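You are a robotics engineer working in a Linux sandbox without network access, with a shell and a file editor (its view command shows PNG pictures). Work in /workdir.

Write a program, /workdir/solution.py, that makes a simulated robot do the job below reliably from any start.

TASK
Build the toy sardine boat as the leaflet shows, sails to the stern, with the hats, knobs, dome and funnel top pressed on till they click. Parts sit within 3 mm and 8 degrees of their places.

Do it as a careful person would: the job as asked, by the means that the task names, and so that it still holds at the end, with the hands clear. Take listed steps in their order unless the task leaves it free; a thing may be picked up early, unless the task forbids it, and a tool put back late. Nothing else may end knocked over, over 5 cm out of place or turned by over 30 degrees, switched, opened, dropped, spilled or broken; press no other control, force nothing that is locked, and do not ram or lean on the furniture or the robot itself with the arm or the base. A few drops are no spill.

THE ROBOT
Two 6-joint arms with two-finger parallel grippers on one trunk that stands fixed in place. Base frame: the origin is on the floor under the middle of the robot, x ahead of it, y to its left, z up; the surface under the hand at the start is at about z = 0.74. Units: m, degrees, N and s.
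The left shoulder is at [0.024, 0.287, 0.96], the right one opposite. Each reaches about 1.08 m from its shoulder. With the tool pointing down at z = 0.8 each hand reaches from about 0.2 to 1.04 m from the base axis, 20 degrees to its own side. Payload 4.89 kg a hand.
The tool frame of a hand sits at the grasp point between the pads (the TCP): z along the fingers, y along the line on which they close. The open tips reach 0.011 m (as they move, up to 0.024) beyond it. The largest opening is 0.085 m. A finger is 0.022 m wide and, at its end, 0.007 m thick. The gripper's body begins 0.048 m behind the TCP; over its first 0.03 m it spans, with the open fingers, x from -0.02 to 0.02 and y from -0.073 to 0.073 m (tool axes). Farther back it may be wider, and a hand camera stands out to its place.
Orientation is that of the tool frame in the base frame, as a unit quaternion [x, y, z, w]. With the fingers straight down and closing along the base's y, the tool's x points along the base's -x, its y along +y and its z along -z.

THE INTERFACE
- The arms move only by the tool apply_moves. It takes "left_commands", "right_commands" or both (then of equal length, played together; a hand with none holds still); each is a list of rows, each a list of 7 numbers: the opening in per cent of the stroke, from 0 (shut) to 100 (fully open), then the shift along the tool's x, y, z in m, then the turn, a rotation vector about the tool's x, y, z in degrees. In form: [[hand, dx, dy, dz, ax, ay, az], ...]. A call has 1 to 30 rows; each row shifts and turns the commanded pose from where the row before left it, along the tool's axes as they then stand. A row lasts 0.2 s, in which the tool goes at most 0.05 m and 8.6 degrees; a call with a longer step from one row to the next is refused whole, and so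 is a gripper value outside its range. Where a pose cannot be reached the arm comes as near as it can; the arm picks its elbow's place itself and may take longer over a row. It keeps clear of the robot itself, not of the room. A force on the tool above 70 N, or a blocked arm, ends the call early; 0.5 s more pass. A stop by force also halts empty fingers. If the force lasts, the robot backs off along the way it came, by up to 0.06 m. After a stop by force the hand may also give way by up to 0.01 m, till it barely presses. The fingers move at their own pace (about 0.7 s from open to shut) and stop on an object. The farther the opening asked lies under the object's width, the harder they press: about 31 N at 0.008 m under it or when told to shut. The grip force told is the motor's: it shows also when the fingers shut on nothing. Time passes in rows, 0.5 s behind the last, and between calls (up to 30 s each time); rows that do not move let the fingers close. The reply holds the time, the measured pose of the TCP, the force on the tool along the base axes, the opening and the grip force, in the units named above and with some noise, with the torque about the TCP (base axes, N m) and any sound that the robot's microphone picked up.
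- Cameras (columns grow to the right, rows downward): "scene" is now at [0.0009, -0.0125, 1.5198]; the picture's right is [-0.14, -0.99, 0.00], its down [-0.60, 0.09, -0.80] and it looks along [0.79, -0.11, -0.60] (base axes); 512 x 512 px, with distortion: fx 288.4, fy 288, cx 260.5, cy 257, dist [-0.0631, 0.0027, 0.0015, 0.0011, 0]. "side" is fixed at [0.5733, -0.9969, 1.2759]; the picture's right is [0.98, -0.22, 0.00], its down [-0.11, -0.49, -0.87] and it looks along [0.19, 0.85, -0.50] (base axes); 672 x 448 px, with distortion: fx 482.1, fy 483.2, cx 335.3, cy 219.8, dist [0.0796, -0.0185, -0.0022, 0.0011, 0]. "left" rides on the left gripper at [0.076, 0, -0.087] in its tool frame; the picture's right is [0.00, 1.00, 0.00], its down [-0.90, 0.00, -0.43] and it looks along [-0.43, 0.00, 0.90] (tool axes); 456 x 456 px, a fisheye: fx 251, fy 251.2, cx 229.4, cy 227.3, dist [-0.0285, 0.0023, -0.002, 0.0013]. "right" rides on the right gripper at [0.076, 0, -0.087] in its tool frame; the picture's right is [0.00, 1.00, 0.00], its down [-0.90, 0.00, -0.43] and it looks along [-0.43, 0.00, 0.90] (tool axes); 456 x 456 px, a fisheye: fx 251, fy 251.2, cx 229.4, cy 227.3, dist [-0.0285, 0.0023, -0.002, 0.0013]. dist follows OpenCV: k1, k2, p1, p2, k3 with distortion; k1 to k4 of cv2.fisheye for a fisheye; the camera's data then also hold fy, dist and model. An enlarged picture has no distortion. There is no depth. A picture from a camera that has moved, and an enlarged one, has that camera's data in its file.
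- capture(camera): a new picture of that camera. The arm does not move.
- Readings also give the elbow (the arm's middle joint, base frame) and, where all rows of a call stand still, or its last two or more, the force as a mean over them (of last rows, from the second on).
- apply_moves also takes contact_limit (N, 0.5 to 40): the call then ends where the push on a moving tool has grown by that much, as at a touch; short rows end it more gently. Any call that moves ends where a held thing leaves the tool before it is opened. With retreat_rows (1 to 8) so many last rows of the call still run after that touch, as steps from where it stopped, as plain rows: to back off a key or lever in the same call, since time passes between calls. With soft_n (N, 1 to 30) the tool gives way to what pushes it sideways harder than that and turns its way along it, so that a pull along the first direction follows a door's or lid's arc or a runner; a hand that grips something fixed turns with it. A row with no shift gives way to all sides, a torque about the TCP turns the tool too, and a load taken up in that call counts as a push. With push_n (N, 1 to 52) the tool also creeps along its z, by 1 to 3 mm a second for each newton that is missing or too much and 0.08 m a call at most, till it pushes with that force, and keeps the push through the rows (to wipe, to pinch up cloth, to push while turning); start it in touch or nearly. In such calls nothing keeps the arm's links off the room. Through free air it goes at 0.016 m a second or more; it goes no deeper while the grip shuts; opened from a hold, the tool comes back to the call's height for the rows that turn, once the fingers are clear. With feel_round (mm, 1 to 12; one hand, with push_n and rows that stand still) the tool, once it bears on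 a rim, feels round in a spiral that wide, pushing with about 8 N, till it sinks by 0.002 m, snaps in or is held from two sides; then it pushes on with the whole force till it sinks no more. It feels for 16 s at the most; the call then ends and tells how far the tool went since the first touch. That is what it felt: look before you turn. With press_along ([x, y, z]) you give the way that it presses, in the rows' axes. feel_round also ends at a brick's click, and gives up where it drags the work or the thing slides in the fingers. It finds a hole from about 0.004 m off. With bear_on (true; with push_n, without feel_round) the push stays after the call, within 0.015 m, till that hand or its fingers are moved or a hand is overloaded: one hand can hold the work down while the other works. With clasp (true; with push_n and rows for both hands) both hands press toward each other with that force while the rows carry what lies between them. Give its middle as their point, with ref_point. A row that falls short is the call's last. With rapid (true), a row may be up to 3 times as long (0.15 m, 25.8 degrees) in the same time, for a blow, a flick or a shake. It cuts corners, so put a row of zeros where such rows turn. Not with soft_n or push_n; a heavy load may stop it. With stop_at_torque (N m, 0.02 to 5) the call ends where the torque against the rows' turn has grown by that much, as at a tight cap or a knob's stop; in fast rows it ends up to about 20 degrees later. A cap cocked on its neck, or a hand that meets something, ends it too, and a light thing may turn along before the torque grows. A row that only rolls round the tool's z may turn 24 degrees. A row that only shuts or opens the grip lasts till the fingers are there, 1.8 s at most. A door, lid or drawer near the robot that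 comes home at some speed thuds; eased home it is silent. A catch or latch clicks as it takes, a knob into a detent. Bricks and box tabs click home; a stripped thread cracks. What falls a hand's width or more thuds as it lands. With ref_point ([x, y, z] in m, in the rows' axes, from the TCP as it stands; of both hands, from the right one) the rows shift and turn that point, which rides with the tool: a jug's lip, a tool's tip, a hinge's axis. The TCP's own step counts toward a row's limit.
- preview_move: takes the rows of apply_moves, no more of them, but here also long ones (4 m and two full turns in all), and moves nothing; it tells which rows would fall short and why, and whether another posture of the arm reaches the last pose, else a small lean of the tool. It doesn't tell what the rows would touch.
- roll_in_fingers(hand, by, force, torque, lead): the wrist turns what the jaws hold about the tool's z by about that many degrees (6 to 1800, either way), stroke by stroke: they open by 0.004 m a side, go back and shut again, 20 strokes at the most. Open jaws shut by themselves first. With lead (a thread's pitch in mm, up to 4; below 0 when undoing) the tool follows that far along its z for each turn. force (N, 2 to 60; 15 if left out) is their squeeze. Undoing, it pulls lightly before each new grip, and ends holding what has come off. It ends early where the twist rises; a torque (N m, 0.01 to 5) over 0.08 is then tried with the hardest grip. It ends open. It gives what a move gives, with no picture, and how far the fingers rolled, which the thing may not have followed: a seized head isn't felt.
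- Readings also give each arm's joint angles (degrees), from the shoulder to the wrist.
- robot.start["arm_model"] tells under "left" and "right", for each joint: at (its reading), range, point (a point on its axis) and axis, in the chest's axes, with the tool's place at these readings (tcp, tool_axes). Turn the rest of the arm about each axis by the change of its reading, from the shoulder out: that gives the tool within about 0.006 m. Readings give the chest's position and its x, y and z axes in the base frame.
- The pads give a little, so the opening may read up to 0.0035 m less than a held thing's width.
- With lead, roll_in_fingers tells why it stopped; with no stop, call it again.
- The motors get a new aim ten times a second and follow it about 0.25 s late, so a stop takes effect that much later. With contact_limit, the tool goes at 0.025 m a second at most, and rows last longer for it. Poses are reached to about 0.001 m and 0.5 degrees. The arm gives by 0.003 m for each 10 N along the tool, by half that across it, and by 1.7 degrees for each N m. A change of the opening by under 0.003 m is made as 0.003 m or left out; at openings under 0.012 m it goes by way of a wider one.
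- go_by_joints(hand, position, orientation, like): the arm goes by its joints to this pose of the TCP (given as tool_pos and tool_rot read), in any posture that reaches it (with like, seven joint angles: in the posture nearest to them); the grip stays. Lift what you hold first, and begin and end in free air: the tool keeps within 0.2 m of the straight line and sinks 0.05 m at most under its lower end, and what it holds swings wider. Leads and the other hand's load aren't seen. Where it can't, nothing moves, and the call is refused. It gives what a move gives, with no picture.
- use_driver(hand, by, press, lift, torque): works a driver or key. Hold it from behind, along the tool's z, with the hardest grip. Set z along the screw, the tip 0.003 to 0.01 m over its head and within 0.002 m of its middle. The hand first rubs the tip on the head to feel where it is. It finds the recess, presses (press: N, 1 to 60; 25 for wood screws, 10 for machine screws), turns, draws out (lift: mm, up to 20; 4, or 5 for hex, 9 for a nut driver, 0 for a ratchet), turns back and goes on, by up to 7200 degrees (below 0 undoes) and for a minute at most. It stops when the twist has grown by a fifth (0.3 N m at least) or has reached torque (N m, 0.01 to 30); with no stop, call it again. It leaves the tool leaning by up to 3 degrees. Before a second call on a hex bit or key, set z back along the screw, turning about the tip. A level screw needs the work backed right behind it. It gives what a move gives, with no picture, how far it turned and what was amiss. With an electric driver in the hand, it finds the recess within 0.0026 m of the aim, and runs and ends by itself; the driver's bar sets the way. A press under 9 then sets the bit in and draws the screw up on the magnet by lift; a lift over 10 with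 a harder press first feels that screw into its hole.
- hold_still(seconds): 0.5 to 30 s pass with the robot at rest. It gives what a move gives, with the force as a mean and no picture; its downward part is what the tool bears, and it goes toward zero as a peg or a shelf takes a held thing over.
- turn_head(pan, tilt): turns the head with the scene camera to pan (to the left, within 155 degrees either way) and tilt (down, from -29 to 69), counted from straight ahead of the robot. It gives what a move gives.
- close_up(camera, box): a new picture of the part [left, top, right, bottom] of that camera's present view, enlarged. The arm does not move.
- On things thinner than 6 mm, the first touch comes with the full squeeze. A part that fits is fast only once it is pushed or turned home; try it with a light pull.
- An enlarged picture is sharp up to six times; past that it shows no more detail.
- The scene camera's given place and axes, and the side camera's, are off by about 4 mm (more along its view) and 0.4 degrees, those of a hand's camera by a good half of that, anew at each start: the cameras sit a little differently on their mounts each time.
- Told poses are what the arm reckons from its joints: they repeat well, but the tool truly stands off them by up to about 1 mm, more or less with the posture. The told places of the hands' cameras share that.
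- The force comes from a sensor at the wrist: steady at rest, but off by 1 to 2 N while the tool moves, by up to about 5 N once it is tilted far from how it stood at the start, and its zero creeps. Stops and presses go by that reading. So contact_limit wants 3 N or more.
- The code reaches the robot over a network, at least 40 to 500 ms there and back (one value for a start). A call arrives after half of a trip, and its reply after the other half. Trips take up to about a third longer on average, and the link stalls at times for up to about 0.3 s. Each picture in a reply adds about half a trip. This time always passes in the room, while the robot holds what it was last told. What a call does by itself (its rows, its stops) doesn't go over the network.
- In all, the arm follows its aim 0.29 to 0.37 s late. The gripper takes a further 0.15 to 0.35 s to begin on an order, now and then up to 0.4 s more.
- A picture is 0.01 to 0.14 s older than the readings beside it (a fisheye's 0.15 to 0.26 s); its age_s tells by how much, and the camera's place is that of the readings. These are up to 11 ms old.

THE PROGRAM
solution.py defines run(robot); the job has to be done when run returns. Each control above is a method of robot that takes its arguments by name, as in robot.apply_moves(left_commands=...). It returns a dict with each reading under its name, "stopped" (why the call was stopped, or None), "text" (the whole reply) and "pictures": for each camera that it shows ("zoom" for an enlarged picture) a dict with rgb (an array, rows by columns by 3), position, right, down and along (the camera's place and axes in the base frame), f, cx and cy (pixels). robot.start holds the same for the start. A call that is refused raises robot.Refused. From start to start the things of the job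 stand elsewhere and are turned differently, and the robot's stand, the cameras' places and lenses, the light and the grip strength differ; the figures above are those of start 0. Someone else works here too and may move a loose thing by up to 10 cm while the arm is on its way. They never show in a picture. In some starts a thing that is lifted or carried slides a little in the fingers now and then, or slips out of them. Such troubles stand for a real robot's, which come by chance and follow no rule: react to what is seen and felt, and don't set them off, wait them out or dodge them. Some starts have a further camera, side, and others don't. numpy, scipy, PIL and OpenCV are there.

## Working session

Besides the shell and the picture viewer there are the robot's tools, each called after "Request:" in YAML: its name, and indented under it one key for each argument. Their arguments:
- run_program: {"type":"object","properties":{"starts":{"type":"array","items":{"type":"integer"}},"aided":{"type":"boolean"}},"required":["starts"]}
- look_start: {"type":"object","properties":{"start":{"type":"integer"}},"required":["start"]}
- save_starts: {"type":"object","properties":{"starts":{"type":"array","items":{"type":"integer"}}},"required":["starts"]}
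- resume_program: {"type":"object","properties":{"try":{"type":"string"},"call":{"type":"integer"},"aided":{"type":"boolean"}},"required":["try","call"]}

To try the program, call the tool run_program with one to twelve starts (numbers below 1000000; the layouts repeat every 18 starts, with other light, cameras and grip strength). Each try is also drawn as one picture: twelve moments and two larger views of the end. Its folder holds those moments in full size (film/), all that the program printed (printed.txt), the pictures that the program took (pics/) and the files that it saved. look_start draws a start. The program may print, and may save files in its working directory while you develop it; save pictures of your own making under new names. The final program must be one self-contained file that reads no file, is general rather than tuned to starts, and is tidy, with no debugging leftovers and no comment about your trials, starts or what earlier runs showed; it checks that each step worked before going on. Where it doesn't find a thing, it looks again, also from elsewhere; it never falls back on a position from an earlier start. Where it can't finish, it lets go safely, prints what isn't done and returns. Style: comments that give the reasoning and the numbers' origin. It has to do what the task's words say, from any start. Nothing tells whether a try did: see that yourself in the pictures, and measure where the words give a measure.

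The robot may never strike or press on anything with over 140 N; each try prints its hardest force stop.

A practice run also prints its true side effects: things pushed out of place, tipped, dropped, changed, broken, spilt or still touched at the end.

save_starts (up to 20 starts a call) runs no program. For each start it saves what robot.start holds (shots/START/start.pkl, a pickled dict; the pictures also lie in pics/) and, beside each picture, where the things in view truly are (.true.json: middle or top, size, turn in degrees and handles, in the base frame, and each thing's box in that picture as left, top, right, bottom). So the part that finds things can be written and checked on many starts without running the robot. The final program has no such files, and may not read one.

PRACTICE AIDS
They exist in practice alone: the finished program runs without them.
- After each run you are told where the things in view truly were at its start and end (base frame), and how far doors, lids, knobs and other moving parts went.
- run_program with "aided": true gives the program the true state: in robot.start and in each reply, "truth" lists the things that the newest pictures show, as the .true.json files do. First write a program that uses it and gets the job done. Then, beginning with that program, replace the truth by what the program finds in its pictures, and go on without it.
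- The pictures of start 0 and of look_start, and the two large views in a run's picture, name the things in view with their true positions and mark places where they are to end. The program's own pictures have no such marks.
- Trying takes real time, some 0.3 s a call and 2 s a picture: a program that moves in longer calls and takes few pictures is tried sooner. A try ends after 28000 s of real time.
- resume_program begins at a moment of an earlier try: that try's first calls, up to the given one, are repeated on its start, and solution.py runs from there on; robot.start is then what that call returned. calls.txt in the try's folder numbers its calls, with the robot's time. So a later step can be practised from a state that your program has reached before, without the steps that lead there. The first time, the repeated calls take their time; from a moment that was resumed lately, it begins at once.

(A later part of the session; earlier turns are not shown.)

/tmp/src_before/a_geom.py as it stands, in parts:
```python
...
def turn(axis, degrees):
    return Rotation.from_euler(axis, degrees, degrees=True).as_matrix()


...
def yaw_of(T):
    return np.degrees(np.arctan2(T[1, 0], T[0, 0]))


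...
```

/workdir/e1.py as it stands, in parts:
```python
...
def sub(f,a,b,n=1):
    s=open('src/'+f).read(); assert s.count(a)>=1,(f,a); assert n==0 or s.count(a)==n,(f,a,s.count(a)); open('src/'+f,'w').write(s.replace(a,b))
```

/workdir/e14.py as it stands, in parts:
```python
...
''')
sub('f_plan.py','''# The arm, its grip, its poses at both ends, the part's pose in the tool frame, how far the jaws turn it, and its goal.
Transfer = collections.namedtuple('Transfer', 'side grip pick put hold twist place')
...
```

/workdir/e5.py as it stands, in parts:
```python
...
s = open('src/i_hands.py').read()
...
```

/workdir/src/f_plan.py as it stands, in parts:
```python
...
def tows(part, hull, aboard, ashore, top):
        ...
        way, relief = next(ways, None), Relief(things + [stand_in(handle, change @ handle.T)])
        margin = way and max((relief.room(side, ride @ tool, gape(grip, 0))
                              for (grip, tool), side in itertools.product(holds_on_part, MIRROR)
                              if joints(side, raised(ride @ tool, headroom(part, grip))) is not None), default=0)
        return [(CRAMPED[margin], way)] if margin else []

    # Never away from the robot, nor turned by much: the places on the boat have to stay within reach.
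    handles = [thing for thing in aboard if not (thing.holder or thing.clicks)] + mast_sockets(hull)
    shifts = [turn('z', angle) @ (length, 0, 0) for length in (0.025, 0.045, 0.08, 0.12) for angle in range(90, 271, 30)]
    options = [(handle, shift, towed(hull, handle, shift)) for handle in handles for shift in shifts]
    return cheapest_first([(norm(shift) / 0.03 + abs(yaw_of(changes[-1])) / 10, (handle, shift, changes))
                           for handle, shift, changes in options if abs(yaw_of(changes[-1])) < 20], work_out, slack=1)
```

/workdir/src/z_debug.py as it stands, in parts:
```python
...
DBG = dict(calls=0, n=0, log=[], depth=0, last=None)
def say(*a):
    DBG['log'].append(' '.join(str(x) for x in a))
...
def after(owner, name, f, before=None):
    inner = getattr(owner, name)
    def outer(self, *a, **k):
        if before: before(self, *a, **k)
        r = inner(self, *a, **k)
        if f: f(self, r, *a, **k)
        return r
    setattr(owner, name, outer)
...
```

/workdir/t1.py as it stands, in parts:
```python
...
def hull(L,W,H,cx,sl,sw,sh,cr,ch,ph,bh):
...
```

```bash
cd /workdir && cat src/h_bench.py; cat src/z_debug.py; cat x5.py
```

```text
# ---------------------------------------------------------------------------
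# What is where
# ---------------------------------------------------------------------------

# A fit is rated by the share of the thing's edges that show where it puts them. True fits reach 0.6 to 0.95,
# chance ones seldom 0.4. A find is rated by that share times the likeness of its paint.
CLEAR, SURE, SEEN, LIKELY = 0.7, 0.55, 0.45, 0.3
FAINT = 0.1  # enough to go and examine a part that went astray, since it may lie at any slant
CUBE = np.array(list(itertools.product((-1, 1), (-1, 1), (0, 1))))


class Bench:
    """The robot, and what it knows of the things before it."""

    def __init__(self, robot):
        self.robot = robot
        self.arms = {side: Arm(robot, side) for side in MIRROR}
        self.hull, self.leaflet = Thing('hull', HULL, 'wood', 360), Thing('leaflet', LEAFLET, None)
        self.parts = kit(self.hull)
        self.sails = [part for part in self.parts if part.holder]
        self.head_correction = None
        self.top = None  # the outline of the table top
        self.lookouts = itertools.cycle((0.92, 0.8, 1.05))  # each survey looks down from elsewhere

    def things(self, *left_out):
        everything = [self.hull, self.leaflet, *self.parts, *(sail.holder for sail in self.sails)]
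        return [thing for thing in everything if thing.T is not None and thing not in left_out]

    def loose(self):
        return [part for part in self.parts if not part.placed]

    def aboard(self):
        return [part for part in self.parts if part.placed]

    def boat(self):
        """The hull with what it carries so far, as one thing to look for."""
        # Parts sit within 0.5 mm of their seats, but a mast may lean by a degree.
        riders = [(p.shape, inverse(self.hull.T) @ p.T, p not in self.sails and p.place.host not in self.sails)
                  for p in self.aboard()]
        boat = Thing('boat', HULL.carrying(riders), 'wood', 360)
        boat.T = self.hull.T
        return boat

    def set_hull(self, T):
        """Take over a measured pose of the hull, all but its height and tilt: those are the camera's errors."""
        T = level(*T[:2, 3], DECK, yaw_of(T))
        for part in self.aboard():
            part.T = T @ inverse(self.hull.T) @ part.T
        self.hull.T = T

    def travel(self, arm, goal):
        """Take one arm to a pose, with the other one parked."""
        if goal is not PARKED[arm.side]:
            self.park(*(other for other in self.arms.values() if other is not arm))
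        relief = Relief(self.things(arm.part))
        way = route(relief, arm.side, arm.aimed, goal, arm.jaws or arm.opening, arm.part, arm.hold)
        if way is None:
            raise Setback(f'the {arm.side} arm has no free way')
        arm.travel(way)

    def park(self, *arms):
        for arm in arms:
            if norm(arm.aimed[:3, 3] - PARKED[arm.side][:3, 3]) > 0.01:
                self.travel(arm, PARKED[arm.side])

    def calibrate(self):
        """Find how the cameras sit on the hands, trying other backgrounds if the pads do not show clearly."""
        for arm in self.arms.values():
            arm.jaws, fits = STROKE, []
            for T in (PARKED[arm.side], *(PARKED[arm.side] @ level(0, 0, 0, roll) for roll in (40, -40))):
                if best_fit(fits)[1] < 0.75:
                    self.travel(arm, T)
                    fits.append(arm.find_mount())
            if best_fit(fits)[1] < SEEN:
                raise Setback(f"the {arm.side} hand's camera does not show its pads")
            arm.correction = best_fit(fits)[0]

    def hover(self, point, height):
        """Take a hand to where its camera looks down on a point; give its arm, or None if neither gets there."""
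        relief = Relief(self.things())
        for arm in sorted(self.arms.values(), key=lambda arm: norm(ARM_BASE * MIRROR[arm.side] - point)):
            for back, pitch, heading in itertools.product((0.17, 0.24, 0.32, 0.4), (0, 15), (0, 30, -30)):
                T = aim(point + (-back, 0, height), heading, pitch)
                if relief.room(arm.side, T, STROKE):
                    arm.jaws = STROKE
                    self.travel(arm, T)
                    return arm
        return None

    def sight_hull(self, pictures, spread, reach):
        """Measure the hull in a hand's pictures; give its pose as they show it."""
        for picture in pictures:
            picture.screens = [item for item in picture.screens if item[0] not in (self.hull, *self.aboard())]
        T, support = locate(pictures, self.boat(), spread, reach, (-2, -1, 0, 1, 2))
        if support < SEEN:
            raise Setback('the hull is not where it was')
        self.set_hull(T)
        return T

    def panorama(self, wide, y):
        """The head's enlarged picture of the table, some 1.3 m long, to both sides of y; and of the boat's masts."""
        points = [np.array([0.83, y + aside, TABLE]) for aside in (0.48, 0.16, -0.16, -0.48)]
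        points += [apply(sail.T, sail.shape.middle()) for sail in self.sails if sail.placed]
        boxes = [wide.box(wide.project(point), max(43, 0.21 * wide.scale(point))) for point in points]
        tiles = [self.robot.close_up(camera='scene', box=box)['pictures']['zoom'] for box in boxes]
        return stitched(tiles, self.head_correction)

    def trace_boat(self, picture):
        """Find the boat again by its edges, since its parts cover its wood: where it was, or else up to 0.12 m off."""
        boat, spread = self.boat(), (5, 5, 0.01, 0.01, 0.01, 3)
        fit = locate([picture], boat, spread, 10 * MM, (-2, 0, 2))
        if fit[1] > SURE:
            return fit
        poses = [boat.T @ level(0, 0, 0, yaw) for yaw in range(-44, 45, 2)]
        return best_fit([fit] + [refine([picture], boat, T, spread, reach=6 * MM)
                                 for T in search(picture, boat, poses, 0.12, 4 * MM)])

    def overview(self):
        """Find the hull and the leaflet; give the head's enlarged picture of the table round them."""
        self.park(*self.arms.values())
        known = self.head_correction is not None
        for pan in (0, 25, -25):
            self.robot.turn_head(pan=pan, tilt=42)
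            wide = Picture(self.robot.capture(camera='scene')['pictures']['scene'], self.head_correction)
            anywhere = Scan(wide, square((0.85, 0), (0.3, 0.6)))
            for guess in [self.hull.T] if known else [T for _, T in anywhere.candidates(self.hull, 2)[:3:2]]:
                picture = self.panorama(wide, guess[1, 3])
                if known:
                    T, score = self.trace_boat(picture)
                else:
                    finds = Scan(picture, square(guess[:2, 3], 0.25)).candidates(self.hull, 1)
                    T, score = best_fit(find[::-1] for find in finds)
                if score > LIKELY:
                    self.set_hull(T)
                    self.find_leaflet(wide)
                    return picture
        raise Setback('the hull is not to be seen')

    def find_leaflet(self, wide):
        """The leaflet stands behind the hull, facing the robot; it matters only as a thing to keep clear of."""
        x, y = self.hull.T[:2, 3]
        poses = [level(x + 0.2, y, TABLE, yaw) for yaw in range(-28, 29, 4)]
        T, support = best_fit(refine([wide], self.leaflet, T, (10, 10, 0.01, 0.01, 0.01, 3), reach=10 * MM)
                              for T in search(wide, self.leaflet, poses, 0.3, 0.008))
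        if support > SURE:
            self.leaflet.T = T

    def set_head_right(self, picture):
        """The head's camera is off by up to 10 mm on the table; the hull, measured by a hand, sets it right."""
        arm, P = self.hover(self.hull.T[:3, 3], 0.24), HULL.corners()
        if arm is None:
            raise Setback('the hull is out of reach')
        halves = [arm.look(apply(self.hull.T, P[end * P[:, 0] > -0.05]), []) for end in (-1, 1)]
        self.sight_hull(halves, (8, 8, 1, 0.2, 0.2, 2), 15 * MM)
        correction, _ = mount_error(picture, self.hull, self.hull.T, (4, 4, 6, 0.4, 0.4, 0.4), 20 * MM)
        picture.T = picture.told @ correction
        self.top = Scan(picture, square((0.85, self.hull.T[1, 3]), (0.3, 0.7))).table_top()
        self.head_correction = correction

    def find_sails(self, scan, missing, scores):
        """Find the holders, and tell by the outline above each which sail it holds and which way that points."""
        finds = []
        for score, T in scan.candidates(missing[0].holder, 4):
            for sail, yaw in itertools.product(missing, (0, 180)) if score > 0.7 * LIKELY else ():
                stand = T @ level(0, 0, 0, yaw)
                seen, support = refine([scan.picture], sail, raised(stand, PLATE), (0.5, 0.5, 0.3, 1.5, 1.5, 2),
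                                       reach=5 * MM)
                finds.append((support, sail.trust(min(support, 1.5 * score), seen), sail, stand, seen))
        for _, score, sail, stand, seen in sorted(finds, key=lambda find: -find[0]):
            others = [other.holder.T for other in self.sails if other.T is not None]
            if sail.T is None and score > LIKELY and all(norm(T[:3, 3] - stand[:3, 3]) > 0.05 for T in others):
                sail.T, sail.holder.T, scores[sail] = seen, stand, score

    def floors(self):
        """The flat tops on which a fallen part may come to rest."""
        tops = [apply(thing.T, thing.shape.solids[0][0]) for thing in self.things()
                if thing.shape in (HULL, HOLDER, CABIN, WHEELHOUSE, ROOF, BLOCK) and not thing.astray]
        return [Floor(P[:, 2].max(), P[:, :2]) for P in tops]

    def whereabouts(self, scan, part):
        """The (score, pose) pairs for where a picture may show a part."""
        if not part.astray:
            return scan.candidates(part, 4 if part.period else 10)
        # Paint that shows on the boat is seldom that of a part behind it.
        finds = scan.streaks(part) if part.holder else [
            (score if unhidden(scan.picture, part, apply(T, [part.shape.middle()])).all() else score / 2, T)
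            for floor in (None, *self.floors()) for score, T in scan.candidates(part, 4, floor, part.ways_up())]
        if part.place.host not in self.loose():  # it may also sit on its peg or in its socket, at any height
            seats = [raised(part.seat(), height) for height in np.arange(0, part.place.depth, 4 * MM)]
            finds += [scan.judged(part, T, (1, 1, 2, 2, 2, 2), 3 * MM)
                      for T in seats + search(scan.picture, part, seats, 9 * MM, 1 * MM)]
        return finds

    def find_parts(self, picture, scores):
        """Look in a picture for the loose parts that are not yet sure; the best matches claim their places first."""
        scan, own_fingers = Scan(picture, self.top), picture.screens
        unsure = [part for part in self.loose() if scores.get(part, 0) < SURE and (part.astray or not part.holder)]
        missing = [sail for sail in self.sails if sail.T is None]
        if missing:
            picture.screens = own_fingers + [(t, t.T) for t in self.things(*unsure, *(sail.holder for sail in missing))]
            self.find_sails(scan, missing, scores)
        picture.screens = own_fingers + [(t, t.T) for t in self.things(*unsure)]
        finds = [(part.trust(score, T), part, T) for part in unsure for score, T in self.whereabouts(scan, part)]
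        finds += [(scores[part], part, part.T) for part in unsure if part.T is not None]
        for part in unsure:
            part.T = None
        for score, part, T in sorted(finds, key=lambda find: -find[0]):
            if part.T is None and score > (FAINT if part.astray else LIKELY):
                rivals = [t for t in self.things(self.leaflet) if not part.astray or t in self.loose()]
                if Relief(rivals).clears(footing(apply(T, part.shape.corners())) if part.astray else T[:3, 3], 4, -1):
                    part.T, scores[part] = T, score

    def survey(self):
        """Find the loose things: with the head first, then from above with a hand for what is still in doubt."""
        picture = self.overview()
        if self.head_correction is None:
            self.set_head_right(picture)
        for part in self.loose():
            if part.astray:
                part.T = None
        # A part that was seen before stays where it was unless a better match turns up: the boat may hide it now.
        scores = {part: SEEN for part in self.loose() if part.T is not None}
        self.find_parts(picture, scores)
        x = next(self.lookouts)
        for y in (0, -0.3, 0.3, -0.5, 0.5):
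            if all(scores.get(p, 0) >= (LIKELY if p.holder and not p.astray else SURE) for p in self.loose()):
                break
            point = np.array([x, self.hull.T[1, 3] + y, TABLE])
            arm = self.hover(point, 0.3)
            if arm:
                self.find_parts(arm.look(point + CUBE[::2] * 0.17, []), scores)

    def inspect(self):
        """Look the boat over. A part that shows neither its edges nor its paint at its seat has come off again."""
        picture = self.overview()
        scan, picture.screens = Scan(picture, self.top), [(thing, thing.T) for thing in self.things()]
        for part in self.aboard():
            T, support = locate([picture], part, (3, 3, 1.5, 1.5, 1.5, 1.5), 8 * MM)
            if exposure(picture, part, part.T) > 0.7 and max(support, scan.likeness(part, T)) < SURE:
                part.placed, part.astray = False, True
        if self.loose():
            raise Setback(f'the {self.loose()[0].name} does not show on the boat')


# ======== development only ========
import pickle, time, traceback
from PIL import Image
np.set_printoptions(precision=1, suppress=True, linewidth=200)
D6 = np.array([1e3, 1e3, 1e3, 57.296, 57.296, 57.296])
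DBG = dict(calls=0, n=0, log=[], depth=0, last=None)
def say(*a):
    DBG['log'].append(' '.join(str(x) for x in a))
def flush():
    open('log.txt', 'w').write('\n'.join(DBG['log']) + '\n')
def draw(pictures, thing, T, tag):
    ims = []
    for pic in pictures:
        im = pic.rgb.copy()
        for p in edges_seen(pic, thing, T)[1]:
            cv2.circle(im, tuple(np.round(p * 16).astype(int)), 10, (255, 0, 255), -1, cv2.LINE_AA, 4)
        ims.append(im)
    h = max(i.shape[0] for i in ims)
    DBG['n'] += 1
    Image.fromarray(np.hstack([np.pad(i, ((0, h - len(i)), (0, 0), (0, 0))) for i in ims])).save(f"f{DBG['n']:03d}.jpg", quality=88)
    pickle.dump(dict(pics=[dict(rgb=cv2.imencode('.png', p.rgb)[1], f=p.f, centre=p.centre, T=p.T, told=p.told, screens=[(t.name, S) for t, S in p.screens]) for p in pictures], name=thing.name, T=T, prior=thing.T), open(f"f{DBG['n']:03d}.pkl", 'wb'))
    return f"f{DBG['n']:03d}"
def wrap_fit(name):
    inner = globals()[name]
    def outer(pictures, thing, *a, **k):
        DBG['depth'] += 1
        try: T, s = inner(pictures, thing, *a, **k)
        finally: DBG['depth'] -= 1
        if not DBG['depth']:
            say(f'   {name} {thing.name} s={s:.2f} d=', gap(thing.T, T) * D6, draw(pictures, thing, T, name))
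        return T, s
    globals()[name] = outer
def quiet(owner, name):
    inner = getattr(owner, name) if owner else globals()[name]
    def outer(*a, **k):
        DBG['depth'] += 1
        try: return inner(*a, **k)
        finally: DBG['depth'] -= 1
    setattr(owner, name, outer) if owner else globals().__setitem__(name, outer)
wrap_fit('refine'); wrap_fit('locate')
quiet(Scan, 'candidates'); quiet(Bench, 'find_leaflet'); quiet(Bench, 'find_sails'); quiet(None, 'mount_error')
def after(owner, name, f, before=None):
    inner = getattr(owner, name)
    def outer(self, *a, **k):
        if before: before(self, *a, **k)
        r = inner(self, *a, **k)
        if f: f(self, r, *a, **k)
        return r
    setattr(owner, name, outer)
after(Arm, 'find_mount', lambda s, r: say('calib', s.side, round(r[1], 2), gap(np.eye(4), r[0]) * D6))
def _found(s, r, picture, scores):
    im = picture.rgb.copy()
    for t in s.things():
        for p in edges_seen(picture, t, t.T)[1]:
            cv2.circle(im, tuple(np.round(p * 16).astype(int)), 8, (255, 0, 255), -1, cv2.LINE_AA, 4)
    DBG['n'] += 1
    Image.fromarray(im).save(f"f{DBG['n']:03d}.jpg")
    say('found', f"f{DBG['n']:03d}", *[f"{p.name}:{scores.get(p, 0):.2f}" for p in s.loose() if scores.get(p, 0) < 0.65])
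after(Bench, 'find_parts', _found)
after(Bench, 'survey', lambda s, r: say('survey', *[f'{t.name}={t.T[0,3]*1e3:.0f},{t.T[1,3]*1e3:.0f},{yaw_of(t.T):.0f}' for t in s.things()]))
def _pick(s, part, t):
    say(f' pick {part.name} {t.side} {np.array(t.grip[1:6], float)} tw {t.twist} pitch {-np.degrees(np.arcsin(t.pick[2,0])):.0f} at', part.T[:3, 3] * 1e3, 'call', DBG['calls'])
after(Hands, 'pick', lambda s, r, part, t: say(f'   load {(DBG["zero"] - s.arms[t.side].force[2]):.2f}'), _pick)
after(Arm, 'follow', None, lambda s, path, **k: DBG.update(zero=s.force[2]) if 'contact_limit' in k else None)
def _state(s, part):
    flush()
    keep = s.robot
    s.robot = None
    state = dict(T={t.name: t.T for t in s.things()}, placed=[p.name for p in s.aboard()], holders=[p.holder.name for p in s.sails], head=s.head_correction, top=s.top,
                 arms={k: (a.bias, a.correction, a.aimed, a.jaws) for k, a in s.arms.items()})
    s.robot = keep
    pickle.dump(state, open(f"state{DBG['calls']}.pkl", 'wb'))
    say(f"== {part.name} call {DBG['calls']} t={time.time() - DBG['t0']:.0f}")
after(Job, 'advance', None, _state)
_init = Setback.__init__
def _setback(s, *a):
    _init(s, *a); say('SETBACK', *a, 'call', DBG['calls']); flush()
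Setback.__init__ = _setback
def _follow(s, r, path, **k):
    if k or r or DBG.get('press') or not s.jaws and len(path) == 2:
        say(f'     {s.side[0]} n={len(path)} {list(k.values()) or ""} {'stop' if r else ''} z={s.T[2,3]*1e3:.1f} short', (s.T[:3, 3] - path[-1][:3, 3]) * 1e3, 'F', s.force, f'open {s.opening:.1f}', *DBG['extra'])
after(Arm, 'follow', _follow)
after(Arm, 'press', lambda s, r, *a: DBG.update(press=0), lambda s, *a: DBG.update(press=1))
after(Hands, 'put', None, lambda s, arm, place: say(' put on', place.host.name, 'call', DBG['calls']))
class Spy:
    def __init__(s, robot): s._r = robot
    def __getattr__(s, n):
        v = getattr(s._r, n)
        if not callable(v) or n == 'Refused': return v
        def call(**k):
            DBG['calls'] += 1
            r = v(**k)
            for t in r.get('truth') or (): DBG.setdefault('truth', {})[t['name']] = t
            DBG['extra'] = [l[:100] for l in r['text'].split('\n') if l.split(':')[0] not in r and 'truth' not in l[:12] and 'joints allow' not in l and l.strip() and 'stopped in row' not in l]
            DBG['extra'] += [f'{k}={r[k]}' for k in r if 'sound' in k or 'hear' in k]
            for k2 in r:
                if k2 not in DBG.setdefault('keys', set(s._r.start)) and 'times; it has' not in k2 and 'joints allow' not in k2 and 'stopped in row' not in k2: DBG['keys'].add(k2); say('     NEWKEY', k2[:150], str(r[k2])[:80] if k2 != 'truth' else '', 'call', DBG['calls'])
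            if DBG['extra'] and n == 'apply_moves' and 'contact_limit' not in k and not DBG.get('press'): say('     !', DBG['extra'])
            if r.get('stopped') and 'force on the tool changed' not in r['stopped']: say('     STOP', r['stopped'], 'call', DBG['calls'], 'open', r['left_opening'], r['right_opening'], r['left_tool_pos'], r['right_tool_pos'])
            return r
        return call
def _resume(spy):
    import base64
    S = pickle.loads(base64.b64decode(STATE))
    spy.start = spy.hold_still(seconds=0.5)
    def load(s):
        by = {p.holder.name: p.holder for p in s.sails}
        for p, n in zip(s.sails, S.get('holders', by)): p.holder = by[n]
        for t in [s.hull, s.leaflet, *s.parts, *by.values()]: t.T = S['T'].get(t.name)
        for p in s.parts: p.placed = p.name in S['placed']
        s.head_correction, s.top = S['head'], S['top']
        for k, a in s.arms.items():
            a.bias, a.correction, a.aimed, a.jaws = S['arms'][k]; a.read(spy.start)
        def once(): del s.survey
        def once2(): del s.fetch_early
        s.fetch_early = once2
        for p in s.parts: p.astray = p.name in ASTRAY
        if ASTRAY:
            for a in s.arms.values(): a.aimed = a.T; a.jaws = a.opening
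        else: s.survey = once
    Bench.calibrate = load
STATE = None; ASTRAY = ()
def attempt(step, *a):
    try: step(*a)
    except Setback as e: print(f'Setback: {e}.'); return False
    except Exception as e: say('ERROR', traceback.format_exc()); print('ERROR', repr(e)); flush(); return False
    return True
quiet(Bench, 'whereabouts')
after(Bench, 'inspect', None, lambda s: (say('inspect'), DBG.update(insp=1)))
_likeness = Scan.likeness
def _lk(s, thing, T):
    r = _likeness(s, thing, T)
    if DBG.get('insp') and not DBG['depth']: say(f'     likeness {r:.2f} exposure {exposure(s.picture, thing, thing.T):.2f}')
    return r
Scan.likeness = _lk
_lies = how_it_lies
def how_it_lies(pictures, part, *a):
    DBG['depth'] += 1
    try: T, sup = _lies(pictures, part, *a)
    finally: DBG['depth'] -= 1
    say('   examine', part.name, 'guess', apply(part.T, part.shape.middle()) * 1e3, 'is', apply(T, part.shape.middle()) * 1e3, 'axis', np.round(T[:3, 2] * 100), f'tilt {tilt_of(T):.0f} s=', np.round(sup * 100), draw(pictures, part, T, ''))
    return T, sup
_run = run
def run(robot):
    DBG['t0'] = time.time()
    try:
        spy = Spy(robot)
        if STATE: _resume(spy)
        _run(spy)
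    except Exception as e:
        say(traceback.format_exc()); print('EXC', repr(e))
    say('end', DBG['calls'], round(time.time() - DBG['t0']))
    flush()
after(Hands, 'press_on_top', lambda s, r, arm, part, *a: say(f' top {part.name} sunk {r*1e3:.1f} click {arm.clicked} pitch {-np.degrees(np.arcsin(arm.T[2,0])):.0f}', a[1:]))
# give up early; pick the state by the clock
SKIP = set()
Bench.loose = lambda s: [p for p in s.parts if not p.placed and p.name not in SKIP]
TN = {'cabin': 'boat cabin', 'wheelhouse': 'boat wheelhouse', 'roof': 'wheelhouse roof', 'funnel': 'boat funnel', 'red lamp': 'red boat lamp', 'green lamp': 'green boat lamp', 'lifebuoy': 'boat lifebuoy', 'skipper': 'toy skipper', 'deckhand': 'toy deckhand', 'aft sardine block': 'sardine block', 'fore sardine block': 'sardine block'}
GOES = 6
def _build(s):
    goes, in_order, nogrip = collections.Counter(), False, collections.Counter()
    while s.loose():
        part = s.loose()[0]
        goes[part] += 1
        if goes[part] > GOES or sum(f'no grip takes the {part.name}' in l for l in DBG['log']) > 1:
            say('GIVEUP', part.name); print('GIVEUP', part.name)
            part.astray = False
            SKIP.update(p.name for p in s.loose() if p is part or p.place.host is part or (part in s.parts[:4] and p.place.host is s.hull and -0.08 < p.place.seat[0, 3] < -0.04))
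            continue
        in_order = (in_order or attempt(s.take_stock))
        part = s.loose()[0]
        t = DBG.get('truth', {}).get(TN.get(part.name, part.name))
        if part.astray and t: say('   truth', t['centre'], 'yaw', t['yaw'], 'tilt', t['tilt'])
        in_order = in_order and attempt(s.advance, part)
Job.build = _build
def attempt(step, *a):
    try: step(*a)
    except Setback as e: return False
    except Exception as e: say('ERROR', traceback.format_exc()); print('ERROR', repr(e)); flush(); return False
    return True
STATES = {}
_run5 = run
def run(robot):
    global STATE, ASTRAY
    if STATES:
        STATE, ASTRAY, skip = STATES[min(STATES, key=lambda c: abs(c - robot.start['clock']))]; SKIP.update(skip)
    _run5(robot)
```

```bash
cd /workdir && python3 - <<'E'
from e1 import sub
sub('f_plan.py', "    shifts = [turn('z', angle) @ (length, 0, 0) for length in (0.025, 0.045, 0.08, 0.12) for angle in range(90, 271, 30)]\n",
"    shifts = [turn('z', angle) @ (length, 0, 0)\n              for length in (0.025, 0.045, 0.08, 0.12) for angle in range(90, 271, 30)]\n")
open('src/z_debug.py','a').write('''after(Hands, 'tow', lambda s, r, w: say('   towed hull', s.hull.T[:3, 3] * 1e3, yaw_of(s.hull.T)), lambda s, w: say(' tow', w.side, w.handle.name, w.shift * 1e3, 'hull', s.hull.T[:3, 3] * 1e3, yaw_of(s.hull.T), 'call', DBG['calls']))
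after(Bench, 'overview', lambda s, r: say('   overview hull', s.hull.T[:3, 3] * 1e3, yaw_of(s.hull.T)))
''')
E
python3 mkres.py "035_start243:283:white hat" "035_start240:512:gold knob"; ./mk.sh x5.py xs.py; ls runs | tail -15; cat xs.py | cut -c1-60
```

```text
035_start243:283:white hat 642.0
035_start240:512:gold knob 1290.7
2579 solution.py
032_start217
033_start217
034_start224
035_start233
035_start234
035_start235
035_start236
035_start237
035_start238
035_start239
035_start240
035_start241
035_start242
035_start243
035_start244
STATES[642.0] = ('gASV4hQAAAAAAAB9lCiMAVSUfZQojARodWxslIwWbn
STATES[1290.7] = ('gASVGhUAAAAAAAB9lCiMAVSUfZQojARodWxslIwWb
```

Request:
resume_program:
  try: "035_start243"
  call: 283

```text
start 243: the program ran to its end; ended at 1149 s after 185 calls; force stops 0; side effects: none; picture: runs/036_start243/film.png
truly, at the start (base frame, m): boat hull middle [0.914, 0.073, 0.805], turned -73.0 degrees; boat cabin middle [0.709, 0.373, 0.752], turned 94.0 degrees; boat wheelhouse middle [0.738, 0.117, 0.751], turned -158.0 degrees; wheelhouse roof middle [0.807, 0.391, 0.744], turned -79.0 degrees; boat funnel middle [0.693, 0.508, 0.753], turned -91.0 degrees; red boat lamp middle [0.678, 0.185, 0.749], turned -66.0 degrees; green boat lamp middle [0.712, -0.242, 0.749], turned -77.0 degrees; boat lifebuoy middle [0.71, -0.152, 0.744], turned -38.0 degrees; sardine block middle [0.755, -0.321, 0.749], turned 58.0 degrees; sardine block middle [0.851, -0.191, 0.749], turned 43.0 degrees; toy skipper middle [0.746, -0.05, 0.764], turned 163.0 degrees; toy deckhand middle [0.67, -0.352, 0.764], turned 22.0 degrees; main sail middle [1.042, -0.204, 0.844], turned -142.0 degrees; mizzen sail middle [0.957, 0.365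, 0.82], turned -154.0 degrees; funnel top middle [0.637, 0.311, 0.746], turned -124.0 degrees; radar dome middle [0.718, 0.007, 0.751], turned 136.0 degrees
truly, at the end (base frame, m): boat hull middle [0.875, 0.142, 0.805], turned -72.0 degrees; boat cabin middle [0.857, 0.199, 0.794], turned 108.0 degrees; boat wheelhouse middle [0.857, 0.199, 0.817], turned 108.0 degrees; wheelhouse roof middle [0.856, 0.199, 0.832], turned -73.0 degrees; boat funnel middle [0.851, 0.217, 0.849], turned -132.0 degrees; red boat lamp middle [0.941, 0.062, 0.791], turned -76.0 degrees; green boat lamp middle [0.869, 0.039, 0.791], turned -68.0 degrees; boat lifebuoy middle [0.922, -0.001, 0.786], turned 9.0 degrees; sardine block middle [0.879, 0.131, 0.791], turned 108.0 degrees; sardine block middle [0.891, 0.096, 0.791], turned 108.0 degrees; toy skipper middle [0.803, 0.26, 0.806], turned 137.0 degrees; toy deckhand middle [0.866, 0.28, 0.806], turned 25.0 degrees; main sail middle [0.891, 0.095, 0.874], turned -72.0 degrees; mizzen sail middle [0.813, 0.334, 0.85], turned -73.0 degrees; funnel top middle [0.851, 0.217, 0.868], turned -142.0 degrees; radar dome middle [0.862, 0.181, 0.847], turned 153.0 degrees
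GIVEUP white hat
The boat is built.
```

```bash
cd /workdir && ls runs | tail -3 && grep -v '^     [lr] n=' runs/036_start243/log.txt | cut -c1-220 | head -90
```

```text
035_start243
035_start244
036_start243
     NEWKEY left_mean force [0.52, -0.04, 0.05] call 1
     NEWKEY right_mean force [0.1, -0.33, 0.17] call 1
     NEWKEY taken  call 2
   locate boat s=0.78 d= [-0.  0.  0. -0.  0. -0.] f001
   overview hull [915.6  73.6 782. ] -72.94305710438442
found f002 mizzen sail:0.45 main sail:0.45
survey hull=916,74,-73 leaflet=1102,109,-3 cabin=898,131,-73 wheelhouse=898,131,-73 roof=898,131,-73 funnel=892,149,-73 radar dome=904,113,-73 funnel top=892,149,-73 aft sardine block=919,63,-73 fore sardine block=930,27
== white hat call 10 t=19
   examine white hat guess [918.  -10.4 787.5] is [914.7 -10.4 787.7] axis [  0.  -0. 100.] tilt 0 s= [73. 83. 91.] f003
SETBACK no grip takes the white hat on from where it is call 17
   locate boat s=0.78 d= [ 0. -0.  0. -0.  0.  0.] f004
   overview hull [915.7  73.5 782. ] -72.94163114008892
found f005 mizzen sail:0.45 main sail:0.45
survey hull=916,74,-73 leaflet=1102,109,-3 cabin=898,131,-73 wheelhouse=898,131,-73 roof=898,131,-73 funnel=892,149,-73 radar dome=904,113,-73 funnel top=892,149,-73 aft sardine block=919,63,-73 fore sardine block=930,27
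== white hat call 26 t=123
   examine white hat guess [918.  -10.4 787.5] is [914.7 -10.4 787.6] axis [  0.  -0. 100.] tilt 0 s= [81. 84. 83.] f006
 tow left roof [-40.   69.3   0. ] hull [915.7  73.5 782. ] -72.94163114008892 call 33
   towed hull [875.3 141.7 782. ] -72.94163114008892
   locate boat s=0.79 d= [ 1.1  0.5  0.  -0.   0.   0.9] f007
   overview hull [876.4 142.3 782. ] -72.00986449905997
== white hat call 50 t=270
   examine white hat guess [876.8  58.4 787.6] is [879.4  58.  788.6] axis [ -0.  -0. 100.] tilt 0 s= [84. 81. 86.] f008
SETBACK no grip takes the white hat on from where it is call 57
GIVEUP white hat
   locate boat s=0.79 d= [ 0. -0.  0. -0.  0.  0.] f009
   overview hull [876.4 142.3 782. ] -72.00215613582871
found f010 mizzen sail:0.45 main sail:0.45
survey hull=876,142,-72 leaflet=1104,110,-3 cabin=858,199,-72 wheelhouse=858,199,-72 roof=858,199,-72 funnel=852,217,-72 radar dome=864,181,-72 funnel top=852,217,-72 aft sardine block=880,131,-72 fore sardine block=891,
== red hat call 65 t=371
 pick red hat left [ 0.  17.6  2.5  0.   0. ] tw 0 pitch -45 at [ 832.  -298.9  740. ] call 65
   locate red hat s=0.97 d= [-2.   0.6 -0.5  0.   0.  -0.5] f011
   load 0.90
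 put on deckhand call 72
   refine red hat s=0.99 d= [-0.  -0.3  0.1  0.3 -0.1 -0. ] f012
   locate deckhand s=0.87 d= [-0.4  0.8 -0.2 -0.1 -0.  -0.2] f013
     NEWKEY heard snap call 78
== mizzen sail call 81 t=425
 pick mizzen sail left [180.  10. 105.   0.   0.] tw 0 pitch 15 at [936.  354.2 752.1] call 81
   locate mizzen sail's holder s=0.86 d= [ 0.5  1.1 -1.3 -0.  -0.   0.1] f014
   locate mizzen sail s=0.76 d= [-0.2 -0.2  0.1 -0.5  1.1 -0.2] f015
   load 0.20
 put on hull call 89
   refine mizzen sail s=0.75 d= [ 0.3 -0.2  0.2 -0.1 -0.1 -6.8] f016
   refine mizzen sail s=0.74 d= [ 0.3 -0.2  0.2 -0.1 -0.1 -6.8] f017
   refine mizzen sail s=0.74 d= [ 0.3 -0.2  0.2 -0.1 -0.1 -6.5] f018
   refine mizzen sail s=0.84 d= [ 0.3 -0.1  0.2 -0.1 -0.1  0.8] f019
   refine mizzen sail s=0.84 d= [ 0.3 -0.1  0.2 -0.1 -0.1  0.8] f020
   refine mizzen sail s=0.84 d= [ 0.3 -0.1  0.2 -0.1 -0.1  0.8] f021
   refine mizzen sail s=0.84 d= [ 0.3 -0.1  0.2 -0.1 -0.1  0.8] f022
   refine mizzen sail s=0.84 d= [ 0.3 -0.1  0.2 -0.1 -0.1  0.8] f023
   refine mizzen sail s=0.84 d= [ 0.3 -0.1  0.2 -0.1 -0.1  0.8] f024
   refine mizzen sail s=0.84 d= [ 0.3 -0.1  0.2 -0.1 -0.1  0.8] f025
   refine mizzen sail s=0.71 d= [ 0.2 -0.2  0.2 -0.2 -0.1  8.6] f026
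   locate boat s=0.83 d= [-1.3  0.6  0.1  0.   0.1  0. ] f027
   locate mizzen sail s=0.86 d= [ 0.6 -0.1 -1.  -1.5 -0.6 -0.8] f028
== main sail call 99 t=462
 pick main sail right [120.   10.  173.5   0.    0. ] tw 0 pitch 34 at [1003.5 -235.9  752. ] call 99
   locate main sail's holder s=0.77 d= [-2.1  0.3 -2.1  0.  -0.   0. ] f029
   locate main sail s=0.73 d= [-0.1  0.2  0.4 -0.7  1.7  0.1] f030
   load 0.70
 put on hull call 108
   refine main sail s=0.38 d= [-0.  -0.2 -0.2 -0.1 -0.1 -2.4] f031
   refine main sail s=0.39 d= [-0.8 -1.1  0.1 -0.4  0.2 -2.9] f032
   refine main sail s=0.41 d= [-1.3 -1.6  0.2 -0.6  0.4 -3.1] f033
   refine main sail s=0.63 d= [ 0.2  0.2  0.3  0.  -0.1  0. ] f034
   refine main sail s=0.63 d= [ 0.2  0.2  0.3  0.  -0.1  0. ] f035
   refine main sail s=0.63 d= [ 0.2  0.2  0.3  0.  -0.1  0. ] f036
   refine main sail s=0.62 d= [ 0.2  0.2  0.3  0.  -0.1  0. ] f037
   refine main sail s=0.35 d= [-0.5 -0.7  1.5 -0.4  0.3  5.1] f038
   refine main sail s=0.31 d= [ 0.1 -0.   0.2 -0.  -0.1  8.8] f039
   refine main sail s=0.31 d= [-0.9 -1.2  0.1 -0.4  0.3 11.4] f040
   refine main sail s=0.32 d= [-1.5 -1.8  0.1 -0.5  0.5 12.7] f041
   refine main sail s=0.63 d= [ 0.2  0.   0.5  0.2 -0.3 -0.1] f042
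   refine main sail s=0.62 d= [ 0.2  0.   0.5  0.2 -0.3 -0.1] f043
   refine main sail s=0.63 d= [ 0.2  0.   0.4  0.1 -0.2 -0.1] f044
   locate boat s=0.73 d= [-1.5 -1.2  0.  -0.1  0.2 -0.1] f045
   locate main sail s=0.70 d= [-0.4  0.5 -1.  -1.5 -0.   0.2] f046
== blue knob call 117 t=506
 pick blue knob left [ 0.  15.   1.5  0.   0. ] tw 0 pitch 0 at [875.4 467.3 740. ] call 117
   locate blue knob s=0.98 d= [ 0.   0.8 -0.2 -0.  -0.  -0.8] f047
   load 0.60
 put on mizzen sail call 124
   refine blue knob s=1.00 d= [ 0.4  0.   0.3  0.1 -0.4 -0. ] f048
   locate mizzen sail s=0.72 d= [ 1.8  0.2  0.2 -1.2 -0.3 -0.5] f049
   locate blue knob s=1.00 d= [ 0.1 -0.5 -0.5  0.2 -0.5 -0.9] f050
 top blue knob sunk 2.5 click True pitch -0 (1,)
== gold knob call 147 t=583
 pick gold knob left [ 0.  15.   1.5  0.   0. ] tw 0 pitch 15 at [ 763.9 -133.7  740. ] call 147
   locate gold knob s=0.85 d= [ 0.  -0.7 -0.8  0.   0.   0. ] f051
   load 0.60
```

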